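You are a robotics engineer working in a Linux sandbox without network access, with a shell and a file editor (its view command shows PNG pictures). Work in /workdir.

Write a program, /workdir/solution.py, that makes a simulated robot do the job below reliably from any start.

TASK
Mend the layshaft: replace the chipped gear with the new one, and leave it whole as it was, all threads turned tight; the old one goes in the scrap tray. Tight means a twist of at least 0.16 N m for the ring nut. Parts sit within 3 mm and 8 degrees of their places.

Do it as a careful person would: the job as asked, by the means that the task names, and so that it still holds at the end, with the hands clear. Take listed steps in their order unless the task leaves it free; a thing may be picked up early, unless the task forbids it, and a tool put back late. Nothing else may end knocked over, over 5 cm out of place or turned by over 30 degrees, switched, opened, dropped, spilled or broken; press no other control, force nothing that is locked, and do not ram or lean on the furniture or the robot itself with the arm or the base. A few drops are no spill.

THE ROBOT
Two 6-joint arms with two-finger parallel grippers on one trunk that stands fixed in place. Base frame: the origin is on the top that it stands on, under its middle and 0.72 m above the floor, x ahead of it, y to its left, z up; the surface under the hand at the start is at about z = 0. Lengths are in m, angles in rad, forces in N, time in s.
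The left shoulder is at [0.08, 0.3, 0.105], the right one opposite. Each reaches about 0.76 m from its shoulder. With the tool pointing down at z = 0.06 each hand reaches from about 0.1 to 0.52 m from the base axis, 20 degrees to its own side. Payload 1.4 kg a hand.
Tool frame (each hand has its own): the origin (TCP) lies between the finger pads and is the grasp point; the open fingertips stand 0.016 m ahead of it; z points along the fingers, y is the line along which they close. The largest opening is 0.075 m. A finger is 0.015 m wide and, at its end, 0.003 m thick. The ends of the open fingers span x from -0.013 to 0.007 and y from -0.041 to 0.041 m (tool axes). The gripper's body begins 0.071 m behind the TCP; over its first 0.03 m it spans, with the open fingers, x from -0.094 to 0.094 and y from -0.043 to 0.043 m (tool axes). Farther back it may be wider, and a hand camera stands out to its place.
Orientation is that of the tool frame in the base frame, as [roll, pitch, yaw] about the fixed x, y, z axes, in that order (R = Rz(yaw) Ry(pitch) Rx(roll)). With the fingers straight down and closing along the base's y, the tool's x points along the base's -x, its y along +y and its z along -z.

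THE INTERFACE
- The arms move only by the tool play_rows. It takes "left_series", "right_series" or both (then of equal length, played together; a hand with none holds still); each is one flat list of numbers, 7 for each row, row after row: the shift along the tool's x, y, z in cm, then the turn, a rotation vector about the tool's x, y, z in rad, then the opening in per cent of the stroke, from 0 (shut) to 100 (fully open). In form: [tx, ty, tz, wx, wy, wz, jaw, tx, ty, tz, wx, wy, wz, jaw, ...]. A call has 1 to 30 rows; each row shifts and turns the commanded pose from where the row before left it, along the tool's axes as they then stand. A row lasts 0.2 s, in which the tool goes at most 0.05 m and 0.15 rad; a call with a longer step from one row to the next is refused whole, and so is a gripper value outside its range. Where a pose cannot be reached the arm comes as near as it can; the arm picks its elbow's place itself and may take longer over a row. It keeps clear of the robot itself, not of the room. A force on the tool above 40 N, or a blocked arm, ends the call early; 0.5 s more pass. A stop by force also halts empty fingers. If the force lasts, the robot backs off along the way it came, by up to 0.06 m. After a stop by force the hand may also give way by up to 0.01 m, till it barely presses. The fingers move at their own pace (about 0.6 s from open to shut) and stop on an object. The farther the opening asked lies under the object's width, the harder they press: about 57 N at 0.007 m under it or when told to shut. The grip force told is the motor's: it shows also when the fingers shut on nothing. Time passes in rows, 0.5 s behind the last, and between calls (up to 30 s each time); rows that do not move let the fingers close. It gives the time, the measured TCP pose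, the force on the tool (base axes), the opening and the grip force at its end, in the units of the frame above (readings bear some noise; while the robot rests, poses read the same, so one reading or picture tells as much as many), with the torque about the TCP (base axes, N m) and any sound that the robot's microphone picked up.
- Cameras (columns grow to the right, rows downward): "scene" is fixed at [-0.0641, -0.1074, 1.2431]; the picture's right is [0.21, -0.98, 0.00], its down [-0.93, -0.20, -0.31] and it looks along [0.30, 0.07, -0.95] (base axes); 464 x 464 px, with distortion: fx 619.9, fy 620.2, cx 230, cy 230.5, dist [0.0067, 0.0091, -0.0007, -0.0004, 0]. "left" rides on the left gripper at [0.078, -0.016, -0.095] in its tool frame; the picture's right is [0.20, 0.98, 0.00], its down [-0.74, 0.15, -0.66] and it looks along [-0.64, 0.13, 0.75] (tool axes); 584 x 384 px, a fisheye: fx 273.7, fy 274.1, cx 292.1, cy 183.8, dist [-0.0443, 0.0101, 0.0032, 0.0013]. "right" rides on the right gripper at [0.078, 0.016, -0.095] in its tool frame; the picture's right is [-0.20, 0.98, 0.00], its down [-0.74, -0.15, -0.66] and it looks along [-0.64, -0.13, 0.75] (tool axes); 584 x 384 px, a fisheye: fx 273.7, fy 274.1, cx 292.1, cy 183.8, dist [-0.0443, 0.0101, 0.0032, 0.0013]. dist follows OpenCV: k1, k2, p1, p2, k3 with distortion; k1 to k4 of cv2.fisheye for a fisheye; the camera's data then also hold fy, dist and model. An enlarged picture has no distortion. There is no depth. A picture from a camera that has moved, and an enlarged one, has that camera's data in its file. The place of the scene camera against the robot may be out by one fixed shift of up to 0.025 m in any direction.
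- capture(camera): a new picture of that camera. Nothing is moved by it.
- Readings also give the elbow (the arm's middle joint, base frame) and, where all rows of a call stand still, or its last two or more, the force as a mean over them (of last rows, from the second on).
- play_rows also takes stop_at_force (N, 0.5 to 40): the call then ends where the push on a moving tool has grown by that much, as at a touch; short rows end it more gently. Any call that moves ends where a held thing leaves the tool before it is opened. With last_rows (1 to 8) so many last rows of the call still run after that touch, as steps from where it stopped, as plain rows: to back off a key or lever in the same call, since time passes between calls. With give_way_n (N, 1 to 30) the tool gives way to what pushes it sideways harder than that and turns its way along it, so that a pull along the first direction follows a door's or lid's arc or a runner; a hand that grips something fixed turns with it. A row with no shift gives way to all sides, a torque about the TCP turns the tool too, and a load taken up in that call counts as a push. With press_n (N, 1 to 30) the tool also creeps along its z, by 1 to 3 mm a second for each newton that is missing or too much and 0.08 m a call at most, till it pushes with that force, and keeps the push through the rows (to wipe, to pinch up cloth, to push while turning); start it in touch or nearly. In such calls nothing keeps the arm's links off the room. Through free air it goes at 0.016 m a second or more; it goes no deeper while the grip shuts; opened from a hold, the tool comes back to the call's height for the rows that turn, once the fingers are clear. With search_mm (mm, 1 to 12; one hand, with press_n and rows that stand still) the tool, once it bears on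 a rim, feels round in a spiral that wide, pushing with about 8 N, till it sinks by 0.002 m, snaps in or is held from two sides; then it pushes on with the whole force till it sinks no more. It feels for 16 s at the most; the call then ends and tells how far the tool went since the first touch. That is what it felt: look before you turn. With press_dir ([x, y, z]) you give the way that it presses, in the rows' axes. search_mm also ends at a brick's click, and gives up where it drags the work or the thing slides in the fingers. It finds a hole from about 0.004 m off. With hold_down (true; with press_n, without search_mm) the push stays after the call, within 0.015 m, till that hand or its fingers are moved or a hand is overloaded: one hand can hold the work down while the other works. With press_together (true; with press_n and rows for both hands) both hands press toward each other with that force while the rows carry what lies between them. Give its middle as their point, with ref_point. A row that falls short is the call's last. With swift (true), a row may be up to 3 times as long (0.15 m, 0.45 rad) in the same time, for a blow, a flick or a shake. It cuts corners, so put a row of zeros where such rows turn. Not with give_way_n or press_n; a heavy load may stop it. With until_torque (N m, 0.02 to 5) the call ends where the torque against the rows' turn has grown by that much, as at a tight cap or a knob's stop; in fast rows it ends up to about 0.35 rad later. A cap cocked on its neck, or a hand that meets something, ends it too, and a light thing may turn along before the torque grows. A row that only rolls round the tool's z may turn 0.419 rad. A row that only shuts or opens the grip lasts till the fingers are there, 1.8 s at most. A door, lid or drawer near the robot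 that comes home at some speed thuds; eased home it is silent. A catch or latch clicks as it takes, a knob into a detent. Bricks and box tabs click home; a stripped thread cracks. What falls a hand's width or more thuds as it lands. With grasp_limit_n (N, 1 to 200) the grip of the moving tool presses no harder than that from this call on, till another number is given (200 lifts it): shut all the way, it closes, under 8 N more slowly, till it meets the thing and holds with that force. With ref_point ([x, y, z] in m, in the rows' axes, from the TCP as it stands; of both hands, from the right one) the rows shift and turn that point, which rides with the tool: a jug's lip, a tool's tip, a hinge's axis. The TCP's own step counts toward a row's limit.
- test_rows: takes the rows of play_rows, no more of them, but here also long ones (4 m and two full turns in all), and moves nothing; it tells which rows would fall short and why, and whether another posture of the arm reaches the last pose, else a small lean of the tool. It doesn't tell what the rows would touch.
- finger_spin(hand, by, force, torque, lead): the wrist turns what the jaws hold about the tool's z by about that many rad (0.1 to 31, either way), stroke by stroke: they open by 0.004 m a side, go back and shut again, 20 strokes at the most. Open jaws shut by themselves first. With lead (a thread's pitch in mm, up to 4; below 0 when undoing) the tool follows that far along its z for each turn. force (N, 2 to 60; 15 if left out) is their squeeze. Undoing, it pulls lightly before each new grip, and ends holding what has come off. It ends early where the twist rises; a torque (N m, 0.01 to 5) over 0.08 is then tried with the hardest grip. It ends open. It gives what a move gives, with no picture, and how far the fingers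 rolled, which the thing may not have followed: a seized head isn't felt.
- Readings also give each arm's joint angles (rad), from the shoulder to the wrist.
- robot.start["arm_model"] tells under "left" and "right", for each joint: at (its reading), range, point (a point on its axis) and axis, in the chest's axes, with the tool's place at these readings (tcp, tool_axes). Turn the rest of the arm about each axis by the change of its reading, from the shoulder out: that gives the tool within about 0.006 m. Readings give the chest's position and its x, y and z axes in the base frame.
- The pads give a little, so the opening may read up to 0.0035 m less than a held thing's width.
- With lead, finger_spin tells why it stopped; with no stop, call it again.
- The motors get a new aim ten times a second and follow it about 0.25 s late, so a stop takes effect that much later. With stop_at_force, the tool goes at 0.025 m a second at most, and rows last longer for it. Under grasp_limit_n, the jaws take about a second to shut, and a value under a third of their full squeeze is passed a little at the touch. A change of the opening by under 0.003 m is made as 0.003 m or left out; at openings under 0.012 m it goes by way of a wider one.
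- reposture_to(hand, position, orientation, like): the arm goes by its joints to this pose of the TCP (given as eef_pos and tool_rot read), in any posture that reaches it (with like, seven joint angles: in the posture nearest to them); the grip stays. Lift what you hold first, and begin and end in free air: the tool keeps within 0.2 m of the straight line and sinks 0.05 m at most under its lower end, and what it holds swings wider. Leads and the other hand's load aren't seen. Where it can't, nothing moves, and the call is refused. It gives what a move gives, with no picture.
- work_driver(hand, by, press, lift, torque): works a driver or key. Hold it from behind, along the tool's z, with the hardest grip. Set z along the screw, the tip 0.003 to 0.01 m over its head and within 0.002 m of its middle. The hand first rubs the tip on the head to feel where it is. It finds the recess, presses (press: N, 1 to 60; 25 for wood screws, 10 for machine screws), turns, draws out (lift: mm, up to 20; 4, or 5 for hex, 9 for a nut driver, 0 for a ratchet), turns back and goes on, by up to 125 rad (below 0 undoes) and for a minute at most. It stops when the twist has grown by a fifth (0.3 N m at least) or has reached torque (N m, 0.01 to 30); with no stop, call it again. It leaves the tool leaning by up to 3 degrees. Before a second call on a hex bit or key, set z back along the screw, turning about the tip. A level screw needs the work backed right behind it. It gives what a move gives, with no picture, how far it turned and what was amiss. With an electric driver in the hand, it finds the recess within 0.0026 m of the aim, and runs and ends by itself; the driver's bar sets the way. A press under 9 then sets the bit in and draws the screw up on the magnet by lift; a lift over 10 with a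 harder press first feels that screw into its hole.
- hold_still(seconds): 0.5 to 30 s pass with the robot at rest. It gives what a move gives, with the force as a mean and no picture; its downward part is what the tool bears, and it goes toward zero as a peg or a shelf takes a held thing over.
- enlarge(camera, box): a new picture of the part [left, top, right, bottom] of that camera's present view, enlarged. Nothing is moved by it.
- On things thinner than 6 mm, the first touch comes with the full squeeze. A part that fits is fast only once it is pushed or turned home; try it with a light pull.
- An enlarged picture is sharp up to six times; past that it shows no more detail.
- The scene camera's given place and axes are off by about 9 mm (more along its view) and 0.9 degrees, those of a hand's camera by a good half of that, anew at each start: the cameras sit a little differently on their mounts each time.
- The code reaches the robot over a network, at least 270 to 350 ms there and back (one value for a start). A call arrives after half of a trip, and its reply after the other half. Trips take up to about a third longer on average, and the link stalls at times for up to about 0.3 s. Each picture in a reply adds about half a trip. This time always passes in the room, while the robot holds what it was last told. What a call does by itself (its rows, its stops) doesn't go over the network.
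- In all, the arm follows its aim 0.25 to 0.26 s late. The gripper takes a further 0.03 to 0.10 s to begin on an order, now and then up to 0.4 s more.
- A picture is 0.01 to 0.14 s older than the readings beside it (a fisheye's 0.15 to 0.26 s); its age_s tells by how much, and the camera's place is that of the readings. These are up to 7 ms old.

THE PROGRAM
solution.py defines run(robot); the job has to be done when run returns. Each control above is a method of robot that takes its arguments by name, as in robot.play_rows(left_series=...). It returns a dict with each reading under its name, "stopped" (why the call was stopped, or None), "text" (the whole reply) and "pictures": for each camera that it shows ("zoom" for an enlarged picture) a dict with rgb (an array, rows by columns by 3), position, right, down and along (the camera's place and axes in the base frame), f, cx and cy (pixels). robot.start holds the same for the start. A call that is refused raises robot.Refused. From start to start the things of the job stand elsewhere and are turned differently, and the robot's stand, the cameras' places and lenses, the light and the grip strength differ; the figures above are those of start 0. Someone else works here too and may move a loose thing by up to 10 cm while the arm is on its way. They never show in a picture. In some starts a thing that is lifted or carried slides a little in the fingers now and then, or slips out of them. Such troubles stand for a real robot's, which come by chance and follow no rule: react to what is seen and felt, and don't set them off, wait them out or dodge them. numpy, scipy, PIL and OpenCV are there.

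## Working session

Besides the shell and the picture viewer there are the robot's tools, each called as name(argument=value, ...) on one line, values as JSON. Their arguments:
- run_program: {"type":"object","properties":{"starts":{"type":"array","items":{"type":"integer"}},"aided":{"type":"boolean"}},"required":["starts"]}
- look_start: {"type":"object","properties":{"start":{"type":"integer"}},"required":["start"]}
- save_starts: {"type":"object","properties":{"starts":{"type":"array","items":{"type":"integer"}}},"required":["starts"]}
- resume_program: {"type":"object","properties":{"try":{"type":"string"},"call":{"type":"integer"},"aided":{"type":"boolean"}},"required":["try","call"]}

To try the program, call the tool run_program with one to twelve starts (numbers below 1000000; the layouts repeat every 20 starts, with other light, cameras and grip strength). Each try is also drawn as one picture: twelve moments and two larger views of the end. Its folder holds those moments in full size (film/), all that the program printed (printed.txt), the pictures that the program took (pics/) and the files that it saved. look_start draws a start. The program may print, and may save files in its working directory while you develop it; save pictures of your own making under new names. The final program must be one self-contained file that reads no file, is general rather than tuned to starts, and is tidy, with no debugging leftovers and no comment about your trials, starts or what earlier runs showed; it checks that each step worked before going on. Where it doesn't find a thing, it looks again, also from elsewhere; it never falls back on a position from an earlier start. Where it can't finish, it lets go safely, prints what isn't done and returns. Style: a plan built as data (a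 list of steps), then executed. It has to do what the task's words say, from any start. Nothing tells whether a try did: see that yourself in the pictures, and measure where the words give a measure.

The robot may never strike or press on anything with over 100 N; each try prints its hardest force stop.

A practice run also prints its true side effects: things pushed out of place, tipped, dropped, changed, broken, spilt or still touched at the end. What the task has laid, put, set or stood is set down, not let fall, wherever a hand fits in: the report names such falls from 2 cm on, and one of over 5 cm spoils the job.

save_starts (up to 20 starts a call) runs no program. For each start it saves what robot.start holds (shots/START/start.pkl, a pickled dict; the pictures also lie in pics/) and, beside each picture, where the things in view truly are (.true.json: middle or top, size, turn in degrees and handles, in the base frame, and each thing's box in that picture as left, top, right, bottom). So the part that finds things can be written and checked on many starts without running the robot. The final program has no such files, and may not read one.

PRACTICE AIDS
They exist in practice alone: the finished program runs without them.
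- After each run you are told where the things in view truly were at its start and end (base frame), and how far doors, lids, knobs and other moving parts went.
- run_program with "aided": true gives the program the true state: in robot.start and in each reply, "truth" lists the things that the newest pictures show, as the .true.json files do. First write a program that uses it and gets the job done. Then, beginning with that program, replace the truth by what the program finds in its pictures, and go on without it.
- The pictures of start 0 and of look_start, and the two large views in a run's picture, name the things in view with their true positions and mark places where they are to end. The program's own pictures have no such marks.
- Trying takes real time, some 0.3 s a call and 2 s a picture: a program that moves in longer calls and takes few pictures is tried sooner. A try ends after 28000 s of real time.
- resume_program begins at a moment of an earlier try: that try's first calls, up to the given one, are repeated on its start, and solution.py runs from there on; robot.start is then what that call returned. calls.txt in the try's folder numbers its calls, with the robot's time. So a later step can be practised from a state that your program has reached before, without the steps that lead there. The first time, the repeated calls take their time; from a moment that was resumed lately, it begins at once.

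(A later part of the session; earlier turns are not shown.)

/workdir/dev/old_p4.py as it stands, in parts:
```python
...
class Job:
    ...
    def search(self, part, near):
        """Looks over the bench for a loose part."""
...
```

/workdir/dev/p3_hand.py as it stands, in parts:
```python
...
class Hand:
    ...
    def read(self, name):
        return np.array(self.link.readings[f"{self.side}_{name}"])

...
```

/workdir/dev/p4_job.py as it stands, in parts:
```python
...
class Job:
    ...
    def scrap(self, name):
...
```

run_program(starts=[40,41,43,45,48,53,55,59,24,27,30,31], aided=true)

```text
start 40: the program ran to its end; ended at 965 s after 483 calls; force stops 0; side effects: none; picture: runs/025_start40/film.png
truly, at the start (base frame, m): large gear middle [0.32, 0.05, 0.052], turned -90.0 degrees; new gear middle [0.428, -0.064, 0.018], turned 107.0 degrees; small gear middle [0.32, 0.05, 0.096], turned -90.0 degrees; bronze spacer middle [0.32, 0.05, 0.063], turned -90.0 degrees; shaft bearing middle [0.32, 0.05, 0.108], turned -90.0 degrees; ring nut middle [0.32, 0.05, 0.119], turned -90.0 degrees; chipped gear middle [0.32, 0.05, 0.074], turned -90.0 degrees; scrap tray top [0.28, -0.1, 0.016], turned -9.0 degrees; scrap tray middle [0.28, -0.1, 0.026], turned -9.0 degrees; gearbox board middle [0.325, 0.05, 0.01], turned -90.0 degrees; splined shaft middle [0.32, 0.05, 0.069], turned -90.0 degrees; mudguard middle [0.503, -0.598, 0.069], turned -90.0 degrees; leaflet middle [0.617, 0.019, 0.133], turned -81.0 degrees; old engine middle [0.336, -0.706, 0.132], turned -90.0 degrees
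truly, at the end (base frame, m): large gear middle [0.32, 0.05, 0.052], turned -90.0 degrees; new gear middle [0.32, 0.05, 0.074], turned 150.0 degrees; small gear middle [0.32, 0.051, 0.096], turned -91.0 degrees; bronze spacer middle [0.32, 0.05, 0.063], turned -90.0 degrees; bronze spacer middle [0.32, 0.051, 0.085], turned -90.0 degrees; shaft bearing middle [0.32, 0.05, 0.108], turned -106.0 degrees; ring nut middle [0.32, 0.05, 0.119], turned -53.0 degrees; chipped gear middle [0.276, -0.106, 0.022], turned -101.0 degrees; scrap tray top [0.279, -0.099, 0.016], turned -9.0 degrees; scrap tray middle [0.279, -0.099, 0.026], turned -9.0 degrees; gearbox board middle [0.325, 0.05, 0.01], turned -90.0 degrees; splined shaft middle [0.32, 0.05, 0.069], turned -90.0 degrees; mudguard middle [0.503, -0.598, 0.069], turned -90.0 degrees; leaflet middle [0.617, 0.019, 0.133], turned -81.0 degrees; old engine middle [0.336, -0.706, 0.132], turned -90.0 degrees; polish pot middle [0.656, -0.645, 0.015], turned -90.0 degrees
320 mount bearing : the bearing is not where it should be
calls 483 pics 122 cpu 61

start 41: the program ran to its end; ended at 987 s after 486 calls; force stops 0; side effects: none; picture: runs/025_start41/film.png
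truly, at the start (base frame, m): large gear middle [0.32, -0.05, 0.052], turned -90.0 degrees; new gear middle [0.413, -0.199, 0.018], turned 161.0 degrees; small gear middle [0.32, -0.05, 0.096], turned -90.0 degrees; bronze spacer middle [0.32, -0.05, 0.063], turned -90.0 degrees; shaft bearing middle [0.32, -0.05, 0.108], turned -90.0 degrees; ring nut middle [0.32, -0.05, 0.119], turned -90.0 degrees; chipped gear middle [0.32, -0.05, 0.074], turned -90.0 degrees; scrap tray top [0.249, -0.203, 0.016], turned -88.0 degrees; scrap tray middle [0.249, -0.203, 0.026], turned -88.0 degrees; leaflet middle [0.601, -0.133, 0.133], turned -91.0 degrees; splined shaft middle [0.32, -0.05, 0.069], turned -90.0 degrees; gearbox board middle [0.325, -0.05, 0.01], turned -90.0 degrees; mudguard middle [0.503, -0.698, 0.069], turned -90.0 degrees
truly, at the end (base frame, m): large gear middle [0.32, -0.05, 0.052], turned -90.0 degrees; new gear middle [0.32, -0.05, 0.074], turned -150.0 degrees; small gear middle [0.32, -0.05, 0.096], turned -90.0 degrees; bronze spacer middle [0.32, -0.05, 0.063], turned -90.0 degrees; bronze spacer middle [0.32, -0.05, 0.085], turned -85.0 degrees; shaft bearing middle [0.32, -0.05, 0.108], turned -89.0 degrees; ring nut middle [0.32, -0.05, 0.119], turned -52.0 degrees; chipped gear middle [0.251, -0.207, 0.022], turned -73.0 degrees; scrap tray top [0.249, -0.203, 0.016], turned -88.0 degrees; scrap tray middle [0.249, -0.203, 0.026], turned -88.0 degrees; leaflet middle [0.601, -0.133, 0.133], turned -91.0 degrees; splined shaft middle [0.32, -0.05, 0.069], turned -90.0 degrees; gearbox board middle [0.325, -0.05, 0.01], turned -90.0 degrees; mudguard middle [0.503, -0.698, 0.069], turned -90.0 degrees
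196 set_aside spacer : the spacer slipped out of the fingers
calls 486 pics 122 cpu 62

start 43: the program ran to its end; ended at 931 s after 479 calls; force stops 0; side effects: none; picture: runs/025_start43/film.png
truly, at the start (base frame, m): large gear middle [0.32, 0.05, 0.052], turned -90.0 degrees; new gear middle [0.316, -0.079, 0.018], turned -116.0 degrees; small gear middle [0.32, 0.05, 0.096], turned -90.0 degrees; bronze spacer middle [0.32, 0.05, 0.063], turned -90.0 degrees; shaft bearing middle [0.32, 0.05, 0.108], turned -90.0 degrees; ring nut middle [0.32, 0.05, 0.119], turned -90.0 degrees; chipped gear middle [0.32, 0.05, 0.074], turned -90.0 degrees; scrap tray top [0.34, -0.24, 0.016], turned -90.0 degrees; scrap tray middle [0.34, -0.24, 0.026], turned -90.0 degrees; gearbox board middle [0.325, 0.05, 0.01], turned -90.0 degrees; splined shaft middle [0.32, 0.05, 0.069], turned -90.0 degrees; leaflet middle [0.58, 0.05, 0.133], turned -90.0 degrees; mudguard middle [0.503, -0.598, 0.069], turned -90.0 degrees; old engine middle [0.336, -0.706, 0.132], turned -90.0 degrees
truly, at the end (base frame, m): large gear middle [0.32, 0.05, 0.052], turned -90.0 degrees; new gear middle [0.32, 0.05, 0.074], turned -90.0 degrees; small gear middle [0.32, 0.051, 0.096], turned -91.0 degrees; bronze spacer middle [0.32, 0.051, 0.085], turned -90.0 degrees; shaft bearing middle [0.32, 0.05, 0.108], turned -90.0 degrees; ring nut middle [0.32, 0.05, 0.119], turned -63.0 degrees; chipped gear middle [0.335, -0.241, 0.022], turned -131.0 degrees; scrap tray top [0.34, -0.24, 0.016], turned -90.0 degrees; scrap tray middle [0.34, -0.24, 0.026], turned -90.0 degrees; gearbox board middle [0.325, 0.05, 0.01], turned -90.0 degrees; splined shaft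 middle [0.32, 0.05, 0.069], turned -90.0 degrees; leaflet middle [0.58, 0.05, 0.133], turned -90.0 degrees; mudguard middle [0.503, -0.598, 0.069], turned -90.0 degrees; old engine middle [0.336, -0.706, 0.132], turned -90.0 degrees
240 mount new gear : the new gear is not where it should be
calls 479 pics 117 cpu 63

start 45: the program ran to its end; ended at 972 s after 485 calls; force stops 0; side effects: none; picture: runs/025_start45/film.png
truly, at the start (base frame, m): large gear middle [0.32, -0.05, 0.052], turned -90.0 degrees; new gear middle [0.435, -0.104, 0.018], turned 156.0 degrees; small gear middle [0.32, -0.05, 0.096], turned -90.0 degrees; shaft bearing middle [0.32, -0.05, 0.108], turned -90.0 degrees; ring nut middle [0.32, -0.05, 0.119], turned -90.0 degrees; chipped gear middle [0.32, -0.05, 0.074], turned -90.0 degrees; scrap tray top [0.34, -0.34, 0.016], turned -90.0 degrees; scrap tray middle [0.34, -0.34, 0.026], turned -90.0 degrees; leaflet middle [0.606, -0.112, 0.133], turned -89.0 degrees; splined shaft middle [0.32, -0.05, 0.069], turned -90.0 degrees; gearbox board middle [0.325, -0.05, 0.01], turned -90.0 degrees; mudguard middle [0.503, -0.698, 0.069], turned -90.0 degrees
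truly, at the end (base frame, m): large gear middle [0.32, -0.05, 0.052], turned -90.0 degrees; new gear middle [0.32, -0.05, 0.074], turned 150.0 degrees; small gear middle [0.32, -0.05, 0.096], turned -90.0 degrees; bronze spacer middle [0.32, -0.051, 0.085], turned -90.0 degrees; shaft bearing middle [0.32, -0.05, 0.108], turned -90.0 degrees; ring nut middle [0.32, -0.05, 0.119], turned -65.0 degrees; chipped gear middle [0.338, -0.34, 0.022], turned -144.0 degrees; scrap tray top [0.34, -0.34, 0.016], turned -90.0 degrees; scrap tray middle [0.34, -0.34, 0.026], turned -90.0 degrees; leaflet middle [0.606, -0.112, 0.133], turned -89.0 degrees; splined shaft middle [0.32, -0.05, 0.069], turned -90.0 degrees; gearbox board middle [0.325, -0.05, 0.01], turned -90.0 degrees; mudguard middle [0.503, -0.698, 0.069], turned -90.0 degrees
calls 485 pics 131 cpu 65

start 48: the program ran to its end; ended at 959 s after 486 calls; force stops 0; side effects: none; picture: runs/025_start48/film.png
truly, at the start (base frame, m): large gear middle [0.27, -0.05, 0.052], turned -90.0 degrees; new gear middle [0.306, -0.187, 0.018], turned 165.0 degrees; small gear middle [0.27, -0.05, 0.096], turned -90.0 degrees; shaft bearing middle [0.27, -0.05, 0.108], turned -90.0 degrees; ring nut middle [0.27, -0.05, 0.119], turned -90.0 degrees; chipped gear middle [0.27, -0.05, 0.074], turned -90.0 degrees; scrap tray top [0.29, -0.34, 0.016], turned -90.0 degrees; scrap tray middle [0.29, -0.34, 0.026], turned -90.0 degrees; leaflet middle [0.545, -0.073, 0.133], turned -87.0 degrees; splined shaft middle [0.27, -0.05, 0.069], turned -90.0 degrees; gearbox board middle [0.275, -0.05, 0.01], turned -90.0 degrees; mudguard middle [0.453, -0.698, 0.069], turned -90.0 degrees
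truly, at the end (base frame, m): large gear middle [0.27, -0.05, 0.052], turned -90.0 degrees; new gear middle [0.27, -0.051, 0.074], turned -150.0 degrees; small gear middle [0.27, -0.051, 0.096], turned -90.0 degrees; bronze spacer middle [0.27, -0.05, 0.085], turned -91.0 degrees; shaft bearing middle [0.27, -0.05, 0.108], turned -90.0 degrees; ring nut middle [0.27, -0.05, 0.119], turned 22.0 degrees; chipped gear middle [0.286, -0.34, 0.022], turned -130.0 degrees; scrap tray top [0.29, -0.34, 0.016], turned -90.0 degrees; scrap tray middle [0.29, -0.34, 0.026], turned -90.0 degrees; leaflet middle [0.545, -0.073, 0.133], turned -87.0 degrees; splined shaft middle [0.27, -0.05, 0.069], turned -90.0 degrees; gearbox board middle [0.275, -0.05, 0.01], turned -90.0 degrees; mudguard middle [0.453, -0.698, 0.069], turned -90.0 degrees
calls 486 pics 126 cpu 60

start 53: the program ran to its end; ended at 927 s after 472 calls; force stops 0; side effects: none; picture: runs/025_start53/film.png
truly, at the start (base frame, m): large gear middle [0.27, 0.05, 0.052], turned -90.0 degrees; new gear middle [0.361, -0.097, 0.018], turned -174.0 degrees; small gear middle [0.27, 0.05, 0.096], turned -90.0 degrees; shaft bearing middle [0.27, 0.05, 0.108], turned -90.0 degrees; ring nut middle [0.27, 0.05, 0.119], turned -90.0 degrees; chipped gear middle [0.27, 0.05, 0.074], turned -90.0 degrees; scrap tray top [0.29, -0.24, 0.016], turned -90.0 degrees; scrap tray middle [0.29, -0.24, 0.026], turned -90.0 degrees; leaflet middle [0.541, 0.041, 0.133], turned -89.0 degrees; gearbox board middle [0.275, 0.05, 0.01], turned -90.0 degrees; splined shaft middle [0.27, 0.05, 0.069], turned -90.0 degrees; mudguard middle [0.453, -0.598, 0.069], turned -90.0 degrees; polish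 pot middle [0.606, -0.645, 0.015], turned -90.0 degrees; old engine middle [0.286, -0.706, 0.132], turned -90.0 degrees
truly, at the end (base frame, m): large gear middle [0.27, 0.05, 0.052], turned -90.0 degrees; new gear middle [0.27, 0.05, 0.074], turned -150.0 degrees; small gear middle [0.269, 0.05, 0.096], turned -150.0 degrees; bronze spacer middle [0.27, 0.05, 0.085], turned -87.0 degrees; shaft bearing middle [0.27, 0.05, 0.108], turned -108.0 degrees; ring nut middle [0.27, 0.05, 0.119], turned -54.0 degrees; chipped gear middle [0.285, -0.243, 0.022], turned -121.0 degrees; scrap tray top [0.29, -0.24, 0.016], turned -90.0 degrees; scrap tray middle [0.29, -0.24, 0.026], turned -90.0 degrees; leaflet middle [0.541, 0.041, 0.133], turned -89.0 degrees; gearbox board middle [0.275, 0.05, 0.01], turned -90.0 degrees; splined shaft middle [0.27, 0.05, 0.069], turned -90.0 degrees; mudguard middle [0.453, -0.598, 0.069], turned -90.0 degrees; polish pot middle [0.606, -0.645, 0.015], turned -90.0 degrees; old engine middle [0.286, -0.706, 0.132], turned -90.0 degrees
calls 472 pics 118 cpu 55

start 55: the program ran to its end; ended at 996 s after 502 calls; force stops 0; side effects: none; picture: runs/025_start55/film.png
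truly, at the start (base frame, m): large gear middle [0.32, 0.0, 0.052], turned -90.0 degrees; new gear middle [0.424, -0.1, 0.018], turned 12.0 degrees; small gear middle [0.32, 0.0, 0.096], turned -90.0 degrees; shaft bearing middle [0.32, 0.0, 0.108], turned -90.0 degrees; ring nut middle [0.32, 0.0, 0.119], turned -90.0 degrees; chipped gear middle [0.32, 0.0, 0.074], turned -90.0 degrees; scrap tray top [0.386, -0.246, 0.016], turned -175.0 degrees; scrap tray middle [0.386, -0.246, 0.026], turned -175.0 degrees; gearbox board middle [0.325, 0.0, 0.01], turned -90.0 degrees; splined shaft middle [0.32, 0.0, 0.069], turned -90.0 degrees; leaflet middle [0.585, -0.012, 0.133], turned -90.0 degrees; mudguard middle [0.503, -0.648, 0.069], turned -90.0 degrees
truly, at the end (base frame, m): large gear middle [0.32, 0.0, 0.052], turned -90.0 degrees; new gear middle [0.32, -0.001, 0.074], turned 30.0 degrees; small gear middle [0.32, 0.0, 0.096], turned -90.0 degrees; bronze spacer middle [0.32, 0.0, 0.085], turned -82.0 degrees; shaft bearing middle [0.32, 0.0, 0.108], turned -89.0 degrees; ring nut middle [0.32, 0.0, 0.119], turned -53.0 degrees; chipped gear middle [0.379, -0.249, 0.022], turned -131.0 degrees; scrap tray top [0.386, -0.246, 0.016], turned -175.0 degrees; scrap tray middle [0.386, -0.246, 0.026], turned -175.0 degrees; gearbox board middle [0.325, 0.0, 0.01], turned -90.0 degrees; splined shaft middle [0.32, 0.0, 0.069], turned -90.0 degrees; leaflet middle [0.585, -0.012, 0.133], turned -90.0 degrees; mudguard middle [0.503, -0.648, 0.069], turned -90.0 degrees
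227 scrap chipped gear : the chipped gear slipped out of the fingers
calls 502 pics 130 cpu 63

start 59: the program ran to its end; ended at 928 s after 473 calls; force stops 0; side effects: none; picture: runs/025_start59/film.png
truly, at the start (base frame, m): large gear middle [0.32, 0.0, 0.052], turned -90.0 degrees; new gear middle [0.34, -0.157, 0.018], turned -105.0 degrees; small gear middle [0.32, 0.0, 0.096], turned -90.0 degrees; shaft bearing middle [0.32, 0.0, 0.108], turned -90.0 degrees; ring nut middle [0.32, 0.0, 0.119], turned -90.0 degrees; chipped gear middle [0.32, 0.0, 0.074], turned -90.0 degrees; scrap tray top [0.34, -0.29, 0.016], turned -90.0 degrees; scrap tray middle [0.34, -0.29, 0.026], turned -90.0 degrees; gearbox board middle [0.325, 0.0, 0.01], turned -90.0 degrees; splined shaft middle [0.32, 0.0, 0.069], turned -90.0 degrees; leaflet middle [0.603, 0.001, 0.133], turned -90.0 degrees; mudguard middle [0.503, -0.648, 0.069], turned -90.0 degrees
truly, at the end (base frame, m): large gear middle [0.32, 0.0, 0.052], turned -90.0 degrees; new gear middle [0.32, -0.001, 0.074], turned -90.0 degrees; small gear middle [0.32, 0.0, 0.096], turned -91.0 degrees; bronze spacer middle [0.32, -0.001, 0.085], turned -90.0 degrees; shaft bearing middle [0.32, 0.0, 0.108], turned -90.0 degrees; ring nut middle [0.32, 0.0, 0.119], turned -65.0 degrees; chipped gear middle [0.338, -0.294, 0.022], turned -138.0 degrees; scrap tray top [0.34, -0.294, 0.016], turned -90.0 degrees; scrap tray middle [0.34, -0.294, 0.026], turned -90.0 degrees; gearbox board middle [0.325, 0.0, 0.01], turned -90.0 degrees; splined shaft middle [0.32, 0.0, 0.069], turned -90.0 degrees; leaflet middle [0.603, 0.001, 0.133], turned -90.0 degrees; mudguard middle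 [0.503, -0.648, 0.069], turned -90.0 degrees
calls 473 pics 118 cpu 59

start 24: the program ran to its end; ended at 963 s after 484 calls; force stops 0; side effects: none; picture: runs/025_start24/film.png
truly, at the start (base frame, m): large gear middle [0.32, 0.05, 0.052], turned -90.0 degrees; new gear middle [0.372, -0.099, 0.018], turned -61.0 degrees; small gear middle [0.32, 0.05, 0.096], turned -90.0 degrees; bronze spacer middle [0.32, 0.05, 0.063], turned -90.0 degrees; bronze spacer middle [0.32, 0.05, 0.085], turned -90.0 degrees; shaft bearing middle [0.32, 0.05, 0.108], turned -90.0 degrees; ring nut middle [0.32, 0.05, 0.119], turned -90.0 degrees; chipped gear middle [0.32, 0.05, 0.074], turned -90.0 degrees; scrap tray top [0.34, -0.24, 0.016], turned -90.0 degrees; scrap tray middle [0.34, -0.24, 0.026], turned -90.0 degrees; gearbox board middle [0.325, 0.05, 0.01], turned -90.0 degrees; splined shaft middle [0.32, 0.05, 0.069], turned -90.0 degrees; mudguard middle [0.503, -0.598, 0.069], turned -90.0 degrees; leaflet middle [0.584, 0.012, 0.133], turned -90.0 degrees; old engine middle [0.336, -0.706, 0.132], turned -90.0 degrees; polish pot middle [0.656, -0.645, 0.015], turned -90.0 degrees
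truly, at the end (base frame, m): large gear middle [0.32, 0.05, 0.052], turned -90.0 degrees; new gear middle [0.32, 0.05, 0.074], turned -30.0 degrees; small gear middle [0.32, 0.05, 0.096], turned -150.0 degrees; bronze spacer middle [0.32, 0.05, 0.063], turned -90.0 degrees; bronze spacer middle [0.32, 0.051, 0.085], turned -90.0 degrees; shaft bearing middle [0.32, 0.05, 0.108], turned -79.0 degrees; ring nut middle [0.32, 0.05, 0.119], turned -54.0 degrees; chipped gear middle [0.333, -0.241, 0.022], turned -131.0 degrees; scrap tray top [0.34, -0.24, 0.016], turned -90.0 degrees; scrap tray middle [0.34, -0.24, 0.026], turned -90.0 degrees; gearbox board middle [0.325, 0.05, 0.01], turned -90.0 degrees; splined shaft middle [0.32, 0.05, 0.069], turned -90.0 degrees; mudguard middle [0.503, -0.598, 0.069], turned -90.0 degrees; leaflet middle [0.584, 0.012, 0.133], turned -90.0 degrees; old engine middle [0.336, -0.706, 0.132], turned -90.0 degrees; polish pot middle [0.656, -0.645, 0.015], turned -90.0 degrees
calls 484 pics 118 cpu 57

start 27: the program ran to its end; ended at 1012 s after 498 calls; force stops 0; side effects: none; picture: runs/025_start27/film.png
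truly, at the start (base frame, m): large gear middle [0.32, 0.05, 0.052], turned -90.0 degrees; new gear middle [0.435, 0.023, 0.018], turned -17.0 degrees; small gear middle [0.32, 0.05, 0.096], turned -90.0 degrees; bronze spacer middle [0.32, 0.05, 0.063], turned -90.0 degrees; shaft bearing middle [0.32, 0.05, 0.108], turned -90.0 degrees; ring nut middle [0.32, 0.05, 0.119], turned -90.0 degrees; chipped gear middle [0.32, 0.05, 0.074], turned -90.0 degrees; scrap tray top [0.388, -0.193, 0.016], turned 103.0 degrees; scrap tray middle [0.388, -0.193, 0.026], turned 103.0 degrees; gearbox board middle [0.325, 0.05, 0.01], turned -90.0 degrees; leaflet middle [0.613, 0.117, 0.133], turned -86.0 degrees; splined shaft middle [0.32, 0.05, 0.069], turned -90.0 degrees; mudguard middle [0.503, -0.598, 0.069], turned -90.0 degrees; old engine middle [0.336, -0.706, 0.132], turned -90.0 degrees
truly, at the end (base frame, m): large gear middle [0.32, 0.05, 0.052], turned -90.0 degrees; new gear middle [0.321, 0.05, 0.074], turned 30.0 degrees; small gear middle [0.32, 0.051, 0.096], turned -90.0 degrees; bronze spacer middle [0.321, 0.05, 0.085], turned -79.0 degrees; shaft bearing middle [0.32, 0.05, 0.108], turned -91.0 degrees; ring nut middle [0.32, 0.05, 0.119], turned -65.0 degrees; chipped gear middle [0.385, -0.197, 0.022], turned -125.0 degrees; scrap tray top [0.389, -0.196, 0.016], turned 104.0 degrees; scrap tray middle [0.389, -0.196, 0.026], turned 104.0 degrees; gearbox board middle [0.325, 0.05, 0.01], turned -90.0 degrees; splined shaft middle [0.32, 0.05, 0.069], turned -90.0 degrees; leaflet middle [0.613, 0.117, 0.133], turned -86.0 degrees; mudguard middle [0.503, -0.598, 0.069], turned -90.0 degrees; old engine middle [0.336, -0.706, 0.132], turned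 -90.0 degrees
calls 498 pics 127 cpu 80

start 30: the program ran to its end; ended at 920 s after 473 calls; force stops 0; side effects: none; picture: runs/025_start30/film.png
truly, at the start (base frame, m): large gear middle [0.32, 0.05, 0.052], turned -90.0 degrees; new gear middle [0.425, -0.099, 0.018], turned 23.0 degrees; small gear middle [0.32, 0.05, 0.096], turned -90.0 degrees; shaft bearing middle [0.32, 0.05, 0.108], turned -90.0 degrees; ring nut middle [0.32, 0.05, 0.119], turned -90.0 degrees; chipped gear middle [0.32, 0.05, 0.074], turned -90.0 degrees; scrap tray top [0.34, -0.24, 0.016], turned -90.0 degrees; scrap tray middle [0.34, -0.24, 0.026], turned -90.0 degrees; gearbox board middle [0.325, 0.05, 0.01], turned -90.0 degrees; splined shaft middle [0.32, 0.05, 0.069], turned -90.0 degrees; mudguard middle [0.503, -0.598, 0.069], turned -90.0 degrees; leaflet middle [0.613, -0.04, 0.133], turned -96.0 degrees; old engine middle [0.336, -0.706, 0.132], turned -90.0 degrees; polish pot middle [0.656, -0.645, 0.015], turned -90.0 degrees
truly, at the end (base frame, m): large gear middle [0.32, 0.05, 0.052], turned -90.0 degrees; new gear middle [0.32, 0.05, 0.074], turned 30.0 degrees; small gear middle [0.32, 0.05, 0.096], turned -151.0 degrees; bronze spacer middle [0.32, 0.05, 0.085], turned -90.0 degrees; shaft bearing middle [0.32, 0.05, 0.108], turned -92.0 degrees; ring nut middle [0.32, 0.05, 0.119], turned -40.0 degrees; chipped gear middle [0.337, -0.243, 0.022], turned -133.0 degrees; scrap tray top [0.34, -0.24, 0.016], turned -90.0 degrees; scrap tray middle [0.34, -0.24, 0.026], turned -90.0 degrees; gearbox board middle [0.325, 0.05, 0.01], turned -90.0 degrees; splined shaft middle [0.32, 0.05, 0.069], turned -90.0 degrees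; mudguard middle [0.503, -0.598, 0.069], turned -90.0 degrees; leaflet middle [0.613, -0.04, 0.133], turned -96.0 degrees; old engine middle [0.336, -0.706, 0.132], turned -90.0 degrees; polish pot middle [0.656, -0.645, 0.015], turned -90.0 degrees
calls 473 pics 120 cpu 57

start 31: the program ran to its end; ended at 1003 s after 489 calls; force stops 0; side effects: none; picture: runs/025_start31/film.png
truly, at the start (base frame, m): large gear middle [0.32, 0.05, 0.052], turned -90.0 degrees; new gear middle [0.402, -0.072, 0.018], turned -86.0 degrees; small gear middle [0.32, 0.05, 0.096], turned -90.0 degrees; shaft bearing middle [0.32, 0.05, 0.108], turned -90.0 degrees; ring nut middle [0.32, 0.05, 0.119], turned -90.0 degrees; chipped gear middle [0.32, 0.05, 0.074], turned -90.0 degrees; scrap tray top [0.34, -0.24, 0.016], turned -90.0 degrees; scrap tray middle [0.34, -0.24, 0.026], turned -90.0 degrees; gearbox board middle [0.325, 0.05, 0.01], turned -90.0 degrees; splined shaft middle [0.32, 0.05, 0.069], turned -90.0 degrees; leaflet middle [0.59, 0.068, 0.133], turned -88.0 degrees; mudguard middle [0.503, -0.598, 0.069], turned -90.0 degrees; old engine middle [0.336, -0.706, 0.132], turned -90.0 degrees
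truly, at the end (base frame, m): large gear middle [0.32, 0.05, 0.052], turned -90.0 degrees; new gear middle [0.32, 0.05, 0.074], turned -90.0 degrees; small gear middle [0.32, 0.05, 0.096], turned -150.0 degrees; bronze spacer middle [0.32, 0.05, 0.085], turned -79.0 degrees; shaft bearing middle [0.32, 0.05, 0.108], turned -91.0 degrees; ring nut middle [0.32, 0.05, 0.119], turned -35.0 degrees; chipped gear middle [0.336, -0.241, 0.022], turned -132.0 degrees; scrap tray top [0.34, -0.24, 0.016], turned -90.0 degrees; scrap tray middle [0.34, -0.24, 0.026], turned -90.0 degrees; gearbox board middle [0.325, 0.05, 0.01], turned -90.0 degrees; splined shaft middle [0.32, 0.05, 0.069], turned -90.0 degrees; leaflet middle [0.59, 0.068, 0.133], turned -88.0 degrees; mudguard middle [0.503, -0.598, 0.069], turned -90.0 degrees; old engine middle [0.336, -0.706, 0.132], turned -90.0 degrees
199 set_aside spacer : the spacer slipped out of the fingers
calls 489 pics 124 cpu 61
```

```bash
cd /workdir; cat > dev/t32.py <<'E'
import sys,glob,re
import numpy as np
for f in sorted(sum((glob.glob(f'/workdir/runs/{a}_*/debug.txt') for a in sys.argv[1:]),[])):
    L=open(f).read().split('\n')
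    mz=[(float(re.search(r'Mz (\S+)',l)[1]),'stopped' in l) for l in L if 'screw_on/stroke ' in l and re.search(r' w 2\d\.',l)]
    run=np.median([m for m,s in mz if not s] or [0])
    F=max(np.linalg.norm(np.array(re.search(r' F \[(.*?)\]',l)[1].split(),float)) for l in L if ' F [' in l)
    sc={}
    for l in L:
        m=re.match(r'\s+#\d+ ([a-z ]+) (\d\.\d\d) \[(.*?)\].*true \[(.*?)\]',l)
        if m and np.linalg.norm(np.array(m[3].split(),float)-np.array(m[4].split(),float))<9: sc[m[1][:3]]=min(sc.get(m[1][:3],1),float(m[2]))
    snd=set(re.findall(r'thud|crack|click|scrap(?:e|ing)|knock',' '.join(l for l in L if ' F [' in l)))
    print(f.split('/')[-2],'Mz run %.2f last'%run,[m for m,s in mz[-2:]],'n',len(mz),'Fmax %.0f'%F,sc,'lookouts',sum('lookouts/travel' in l for l in L),'rock',sum(bool(re.search(r'/slide ',l)) for l in L),'platefail',sum('FAILED' in l for l in L),'traynone',sum('tray None' in l for l in L),snd or '')
E
python3 dev/t32.py 024 025
```

```text
024_start14 Mz run 0.07 last [-0.15, 0.55] n 20 Fmax 23 {'rin': 0.47, 'new': 0.64, 'bea': 0.6, 'sma': 0.6, 'spa': 0.54, 'chi': 0.51} lookouts 4 rock 0 platefail 0 traynone 0 
024_start25 Mz run 0.07 last [-0.16, 0.51] n 20 Fmax 16 {'rin': 0.46, 'new': 0.59, 'bea': 0.6, 'sma': 0.55, 'spa': 0.5, 'chi': 0.58} lookouts 4 rock 0 platefail 0 traynone 0 
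024_start28 Mz run 0.07 last [-0.11, 0.45] n 20 Fmax 14 {'rin': 0.49, 'new': 0.68, 'bea': 0.63, 'sma': 0.62, 'spa': 0.57, 'chi': 0.54} lookouts 4 rock 0 platefail 0 traynone 0 
024_start33 Mz run 0.09 last [-0.25, 0.62] n 20 Fmax 21 {'rin': 0.47, 'new': 0.68, 'bea': 0.65, 'sma': 0.67, 'spa': 0.61, 'chi': 0.54} lookouts 4 rock 0 platefail 0 traynone 0 
025_start24 Mz run 0.08 last [-0.19, 0.41] n 20 Fmax 19 {'rin': 0.49, 'new': 0.65, 'bea': 0.63, 'sma': 0.62, 'spa': 0.59, 'chi': 0.53} lookouts 4 rock 0 platefail 0 traynone 0 
025_start27 Mz run 0.08 last [-0.22, 0.47] n 21 Fmax 23 {'rin': 0.48, 'new': 0.7, 'bea': 0.64, 'sma': 0.68, 'spa': 0.57, 'chi': 0.49} lookouts 6 rock 0 platefail 0 traynone 0 
025_start30 Mz run 0.08 last [-0.22, 0.42] n 20 Fmax 17 {'rin': 0.48, 'new': 0.6, 'bea': 0.63, 'sma': 0.66, 'spa': 0.59, 'chi': 0.54} lookouts 4 rock 0 platefail 0 traynone 0 
025_start31 Mz run 0.08 last [-0.17, 0.31] n 21 Fmax 20 {'rin': 0.45, 'new': 0.61, 'bea': 0.61, 'sma': 0.68, 'spa': 0.49, 'chi': 0.51} lookouts 4 rock 0 platefail 0 traynone 0 
025_start40 Mz run 0.08 last [-0.21, 0.38] n 20 Fmax 21 {'rin': 0.47, 'new': 0.63, 'bea': 0.61, 'sma': 0.66, 'spa': 0.56, 'chi': 0.51} lookouts 6 rock 0 platefail 0 traynone 1 
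025_start41 Mz run 0.08 last [-0.22, 0.4] n 21 Fmax 18 {'rin': 0.48, 'new': 0.67, 'bea': 0.63, 'sma': 0.65, 'spa': 0.52, 'chi': 0.57} lookouts 4 rock 0 platefail 0 traynone 0 
025_start43 Mz run 0.07 last [-0.21, 0.63] n 20 Fmax 20 {'rin': 0.5, 'new': 0.64, 'bea': 0.62, 'sma': 0.71, 'spa': 0.62, 'chi': 0.51} lookouts 5 rock 0 platefail 0 traynone 0 
025_start45 Mz run 0.07 last [-0.13, 0.53] n 20 Fmax 20 {'rin': 0.33, 'new': 0.62, 'bea': 0.64, 'sma': 0.55, 'spa': 0.53, 'chi': 0.58} lookouts 4 rock 0 platefail 0 traynone 0 
025_start48 Mz run 0.07 last [-0.17, 0.34] n 22 Fmax 12 {'rin': 0.47, 'new': 0.7, 'bea': 0.62, 'sma': 0.59, 'spa': 0.6, 'chi': 0.54} lookouts 4 rock 0 platefail 0 traynone 0 
025_start53 Mz run 0.08 last [-0.22, 0.61] n 20 Fmax 19 {'rin': 0.52, 'new': 0.69, 'bea': 0.64, 'sma': 0.57, 'spa': 0.6, 'chi': 0.54} lookouts 4 rock 0 platefail 0 traynone 0 
025_start55 Mz run 0.11 last [-0.17, 0.4] n 21 Fmax 17 {'rin': 0.47, 'new': 0.68, 'bea': 0.68, 'sma': 0.63, 'spa': 0.58, 'chi': 0.57} lookouts 4 rock 0 platefail 0 traynone 0 
025_start59 Mz run 0.09 last [-0.16, 0.44] n 20 Fmax 18 {'rin': 0.49, 'new': 0.66, 'bea': 0.7, 'sma': 0.63, 'spa': 0.61, 'chi': 0.54} lookouts 4 rock 0 platefail 0 traynone 0 
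```

View /workdir/runs/025_start27/film.png

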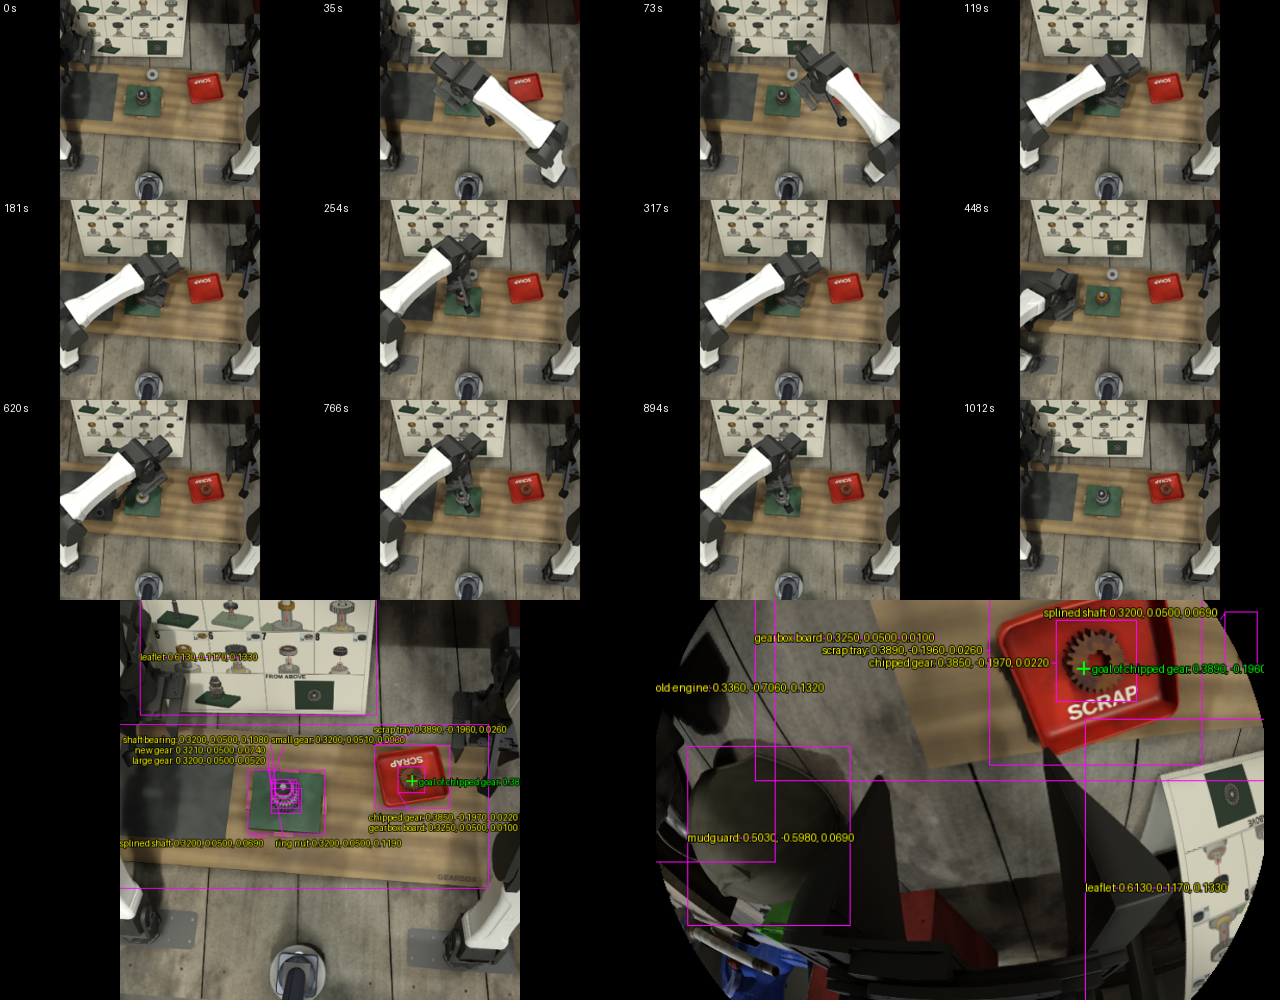

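```bash
cd /workdir; for s in 31 48; do grep -E "screw_on/stroke .* w 2|ring nut 0" runs/025_start$s/debug.txt | tail -9 | sed -E 's/ +/ /g; s/ln .*lag/lag/' | cut -c1-170; echo; done; grep -E "ring nut 0\.[0-3]" runs/025_start45/debug.txt | tr -s ' ' | cut -c1-150; grep -h -E "ring nut 0\.(3|4[0-5])" runs/02[2-5]*/debug.txt | awk '{print $4}' | sort | uniq -c | tr '\n' ' '
```

```text
 458 screw_on/stroke l p [ 0.82 0.77 118.58] yaw -106 lag [-0.73 -0.84 -0.11 -0.14 0.42 -0.74] F [ 6.2 -4.2 4.3] Mz 0.05 w 26.7 54.1 
 463 screw_on/stroke l p [ 0.73 0. 119.37] yaw -105 lag [-0.7 -0.03 -1.31 -0.25 0.18 -1.14] F [0.7 0.1 0.1] Mz 0.09 w 26.3 54.2 
 467 screw_on/stroke l p [ 0.72 -0.16 118.04] yaw -106 lag [-0.6 0.07 -0.4 -0.05 0.49 -0.57] F [ 5.5 -4.4 4.7] Mz 0.05 w 26.3 54.0 
 #119 ring nut 0.54 [ 0.3 0.1 114.28] tilt [ 0.57 -0.67] yaw -0.0 in tool [-0.16 1.06 18.49] true [ 0. 0. 114.5] -162.0 0
 473 screw_on/stroke l p [ 0.54 0.01 116.58] yaw -106 lag [-0.56 -0.08 0.62 -0.12 0.05 -0.48] F [ 3.2 -2.4 2. ] Mz 0.08 w 26.6 54.0 
 477 screw_on/stroke l p [ 0.82 1.71 116.75] yaw -95 lag [-0.78 -1.67 0.45 -0.36 0.2 0.63] F [-3.5 5. 1.3] Mz -0.17 w 26.5 54.0 stopped in row 18 (left hand): the torqu 
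 #121 ring nut 0.54 [ 0.04 -0.33 114.04] tilt [0.93 0.31] yaw 0.0 in tool [ 0.32 -0.39 19.09] true [ 0. 0. 113.5] -28.0 0
 483 screw_on/stroke l p [ 0.1 -1.31 117.15] yaw 3 lag [-0.05 1.27 0.05 0.25 -0.21 -2.38] F [-2.6 0.6 0. ] Mz 0.31 w 26.6 53.8 
 #123 ring nut 0.57 [ -0.84 -0.68 114.48] tilt [1.23 0.87] yaw -11.2 in tool [ 2.68 -0.45 39.86] true [ 0. 0. 113.5] -35.0 0

 454 screw_on/stroke r p [ 1.25 -0.46 118.77] yaw -9 lag [-1.13 0.5 -0.21 -0.15 0.41 0.1 ] F [4.6 5.9 3.4] Mz 0.09 w 26.4 50.1 
 459 screw_on/stroke r p [ 1.2 -0.41 117.74] yaw -8 lag [-1.13 0.34 0.41 0.25 0.25 -0.76] F [4.6 5.4 2.2] Mz 0.06 w 26.3 50.0 
 463 screw_on/stroke r p [ 0.78 -0.08 117.9 ] yaw -9 lag [-0.7 0.09 -0.16 -0.03 0.29 -0.08] F [2.4 3.8 1.3] Mz 0.06 w 26.8 49.8 
 #121 ring nut 0.59 [ 0.15 0.22 114.19] tilt [0.05 0.08] yaw 0.0 in tool [-0.85 -1.62 18.63] true [ 0. 0. 114.5] -99.0 0
 469 screw_on/stroke r p [ -0.17 -0.07 116.79] yaw -8 lag [ 0.21 0.08 0.21 -0.04 0.15 -0.33] F [2.2 3.6 0.3] Mz 0.06 w 26.4 50.1 
 474 screw_on/stroke r p [ 0.67 -0.59 116.87] yaw -5 lag [-0.62 0.56 0.14 0.12 0.39 -0.59] F [-2.7 -2. 0.5] Mz -0.17 w 26.4 49.8 stopped in row 19 (right hand): the torq 
 #123 ring nut 0.62 [ 0.23 0.48 113.38] tilt [0.13 0.01] yaw 0.0 in tool [-1.14 -0.99 18.7 ] true [ 0. 0. 113.5] 26.0 0
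 480 screw_on/stroke r p [ 1.46 -0.21 115.43] yaw 101 lag [-1.42 0.11 1.57 0.36 0.13 -2.42] F [-4.1 -5.8 0.2] Mz 0.34 w 26.4 49.8 
 #125 ring nut 0.62 [ 0.23 0.24 113.45] tilt [0.32 0.35] yaw -11.0 in tool [-0.22 -1.02 40.45] true [ 0. 0. 113.5] 22.0 0

 #101 ring nut 0.33 [ -1.5 -0.96 135.66] tilt [-2.78 3.26] yaw 59.4 in tool [ 3.43 -0.8 20.17] true [ 0. 2. 131.5] -50.0 1
 #102 ring nut 0.37 [ -1.87 -0.75 135.42] tilt [-0.3 1.85] yaw 59.4 in tool [ 3.57 -0.39 20.4 ] true [ 0. 2. 131.5] -50.0 1
      2 0.30       3 0.31       2 0.32       2 0.33       1 0.36       3 0.37       1 0.41       2 0.42       1 0.43       2 0.44       6 0.45 
```

```bash
cd /workdir; n=$(grep -n "#101 " runs/025_start45/debug.txt | cut -d: -f1); sed -n "$((n-9)),$((n+26))p" runs/025_start45/debug.txt | sed -E 's/ +/ /g; s/ln .*foot/foot/' | cut -c1-150; cat dev/t22.py; python3 dev/t22.py 025_start45 97 99 101 102 104 106
```

```text
 #98 ring nut 0.71 [ 7. -140.32 10.86] tilt [1.54 0.84] yaw 38.4 in tool [ 4.82 1.4 48.79] true [ 7. -141. 12.5] -70.0 0
 344 fetch/descend r p [ 7.26 -140.37 31.03] yaw 24 ln 6 q4 0.88 lag [ 0.14 0.26 -0.55 0.03 -0.18 -0.1 ] F [-1.2 -1.2 1.5] Mz 0.04 w 46.0 0.0 
 345 descend/feel r p [ 7.36 -139.94 16.77] yaw 24 ln 6 q4 0.82 lag [ 0.09 -0.13 -2.28 -0.17 -0.01 -0.12] F [-0.5 0. 2.3] Mz 0.0 w 42.0 0.1 
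 346 fetch/settle r p [ 7.52 -140.17 13.95] yaw 24 ln 6 q4 0.81 lag [-0.1 0.1 0.53 -0.12 -0.12 -0.06] F [-1. -0.7 1.3] Mz 0.03 w 42.0 0.1 
 347 screw_on/fetch/set_jaw r p [ 6.83 -140.17 12.9 ] yaw 24 ln 6 q4 0.81 lag [ 0.5 0.05 1.57 0.02 -0.43 -0.12] F [ 1.5 0.4 -0.2] Mz -0.01 w 26.8 36.8
 348 screw_on/fetch r p [ 7.67 -139.89 36.41] yaw 24 ln 6 q4 0.90 lag [-0.34 -0.22 3.06 0.03 -0.43 -0.23] F [ 1.4 0.1 -2.9] Mz 0.01 w 26.8 36.8 
 #99 ring nut 0.64 [ 8.12 -139.76 34.64] tilt [0.54 0.97] yaw 38.6 in tool [-0.29 -0.07 17.81] true [ 8. -141. 35.5] -70.0 0
 350 put_on/travel r p [ -0.97 1.56 140.14] yaw 45 foot [ -0.57 1.88 138.38] 
 #100 plate [28 40 40 46] [-0.19 0.12 -0.36 0.02 -0.05 -0.12]
 #101 ring nut 0.33 [ -1.5 -0.96 135.66] tilt [-2.78 3.26] yaw 59.4 in tool [ 3.43 -0.8 20.17] true [ 0. 2. 131.5] -50.0 1
 #102 ring nut 0.37 [ -1.87 -0.75 135.42] tilt [-0.3 1.85] yaw 59.4 in tool [ 3.57 -0.39 20.4 ] true [ 0. 2. 131.5] -50.0 1
 354 screw_on/put_on r p [ 2.08 1.24 137.91] yaw 46 foot [ 0.2 -1.01 133.05] 
 #103 plate [29 38 39 45] [-0.86 0.51 -0.67 -0.1 -0.08 -0.06]
 #104 ring nut 0.57 [ 1.95 2.35 128.55] tilt [ 0.98 -3.19] yaw 60.2 in tool [ 0.31 0.11 25.06] true [ 2. 2. 128.5] -49.0 3
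 357 screw_on/put_on r p [ -0.18 -0.52 143.78] yaw 46 foot [ 0.33 -0.01 134.74] 
 #105 plate [29 39 41 48] [-0.27 -0.38 -0.18 0.15 -0.02 -0.33]
 #106 ring nut 0.58 [ 1.08 -0.48 135.14] tilt [ 0.1 -0.5] yaw 60.0 in tool [ 0.14 0.05 25.31] true [ 1. -1. 135.5] -49.0 0
 360 screw_on/put_on r p [ -1.18 -1.77 142.34] yaw 45 foot [ -0.5 -1.23 133.06] 
 #107 plate [28 41 42 46] [ 0.24 -0.18 -0.27 0.19 -0.01 -0.16]
 #108 ring nut 0.58 [ -0.18 -0.71 132.89] tilt [0.18 0.01] yaw 60.2 in tool [ 0.06 0.03 25.4 ] true [ 0. -1. 133.5] -49.0 0
 363 screw_on/put_on r p [ -1.36 0.45 142.34] yaw 46 foot [ -0.57 1.06 132.99] 
 364 screw_on/put_on r p [ -0.01 -0.78 139.66] yaw 45 foot [ 0.77 -0.19 130.31] 
 365 screw_on/put_on r p [ -1.17 -1.48 137.81] yaw 45 foot [ -0.42 -0.91 128.46] 
 366 screw_on/put_on r p [ -1.34 0. 136.49] yaw 45 foot [ -0.52 0.6 127.14] 
 367 slide/feel r p [ -0.54 0.31 130.85] yaw 45 foot [ 0.34 0.95 121.51] 
 #109 plate [28 41 41 46] [ 0.47 -0.16 -0.42 -0.03 0.05 -0.21]
 #110 ring nut 0.56 [ 0.3 0.4 121. ] tilt [ 0.37 -0.23] yaw 60.0 in tool [ 0.18 0.15 25.46] true [ 0. 0. 121.5] -50.0 0
 370 screw_on/release/set_jaw r p [ -1.07 -0.36 128.31] yaw 45 ln 6 q4 1.33 lag [ 0.48 -0.82 -0.48 0.21 0.3 0.16] F [3.2 3. 2. ] Mz -0.01 w 37.6 0.1 
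 371 screw_on/release r p [ -0.82 -0.23 137.95] yaw 45 ln 7 q4 1.37 lag [ 0.29 -0.88 0.07 -0.02 0.55 0.05] F [-2.3 -2.7 -2.9] Mz 0.01 w 37.6 0.0 
 372 screw_on/release/set_jaw r p [ -0.18 0.46 138.38] yaw 45 ln 7 q4 1.36 lag [-0.32 -1.5 -0.36 -0.27 0.62 0.09] F [-3.5 -2.5 -1.9] Mz 0.0 w 74.8 0.1
 #111 plate [30 41 41 50] [-0.24 -0.33 -0.59 -0.04 0.04 -0.19]
 #112 ring nut 0.60 [ 0.01 0.1 121.29] tilt [ 0.63 -0.18] yaw 60.0 in tool [ 1.64 -0.29 32.89] true [ 0. 0. 121.5] -50.0 0
 375 stance/travel r p [ 1.05 -0.96 138.22] yaw 45 ln 4 q4 1.44 lag [-0.89 0.94 -0.23 0.28 0.28 0.41] F [-1.6 0. -1.2] Mz -0.06 w 49.3 0.2 
 #113 plate [29 43 44 48] [ 0.29 -0.2 -0.11 0.15 0.18 0.15]
 #114 ring nut 0.57 [ 0.49 0.59 122.94] tilt [ 0.79 -0.26] yaw 60.0 in tool [ 0.92 0.72 31.7 ] true [ 0. 0. 121.5] -50.0 0
 378 stance/descend r p [ -0.47 -0.14 142.32] yaw 45 ln 4 q4 1.45 lag [ 0.52 0.21 -0.17 0.03 -0.08 -0.02] F [-4.7 -4. -2.8] Mz 0.0 w 38.3 0.1 
exec(open('/workdir/dev/lg.py').read())
P=layshaft_parts()
def crop(d,size=220):
    v=d['v'];s,f=d['found'];part=P[d['part']];im=draw(v,v.project(apply(f,part.edges(inverse(f)[:3,3])[0])))
    x,y=v.project(apply(f,UP*part.height/2)).astype(int);r=int(v.focal[0]*part.diameter*.9/f[2,3])
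    im=np.pad(im,((2*r,2*r),(2*r,2*r),(0,0)))[y+r:y+3*r,x+r:x+3*r];im=cv2.resize(im,(size,size),interpolation=cv2.INTER_AREA)
    im=(255*(im/255.)**.7).astype(np.uint8);cv2.putText(im,'%.2f'%s,(3,14),0,.5,(255,255,0));return im
if __name__=='__main__':
    L=getlog(sys.argv[1]);show([crop(L[int(i)]) for i in sys.argv[2:]],6)
```

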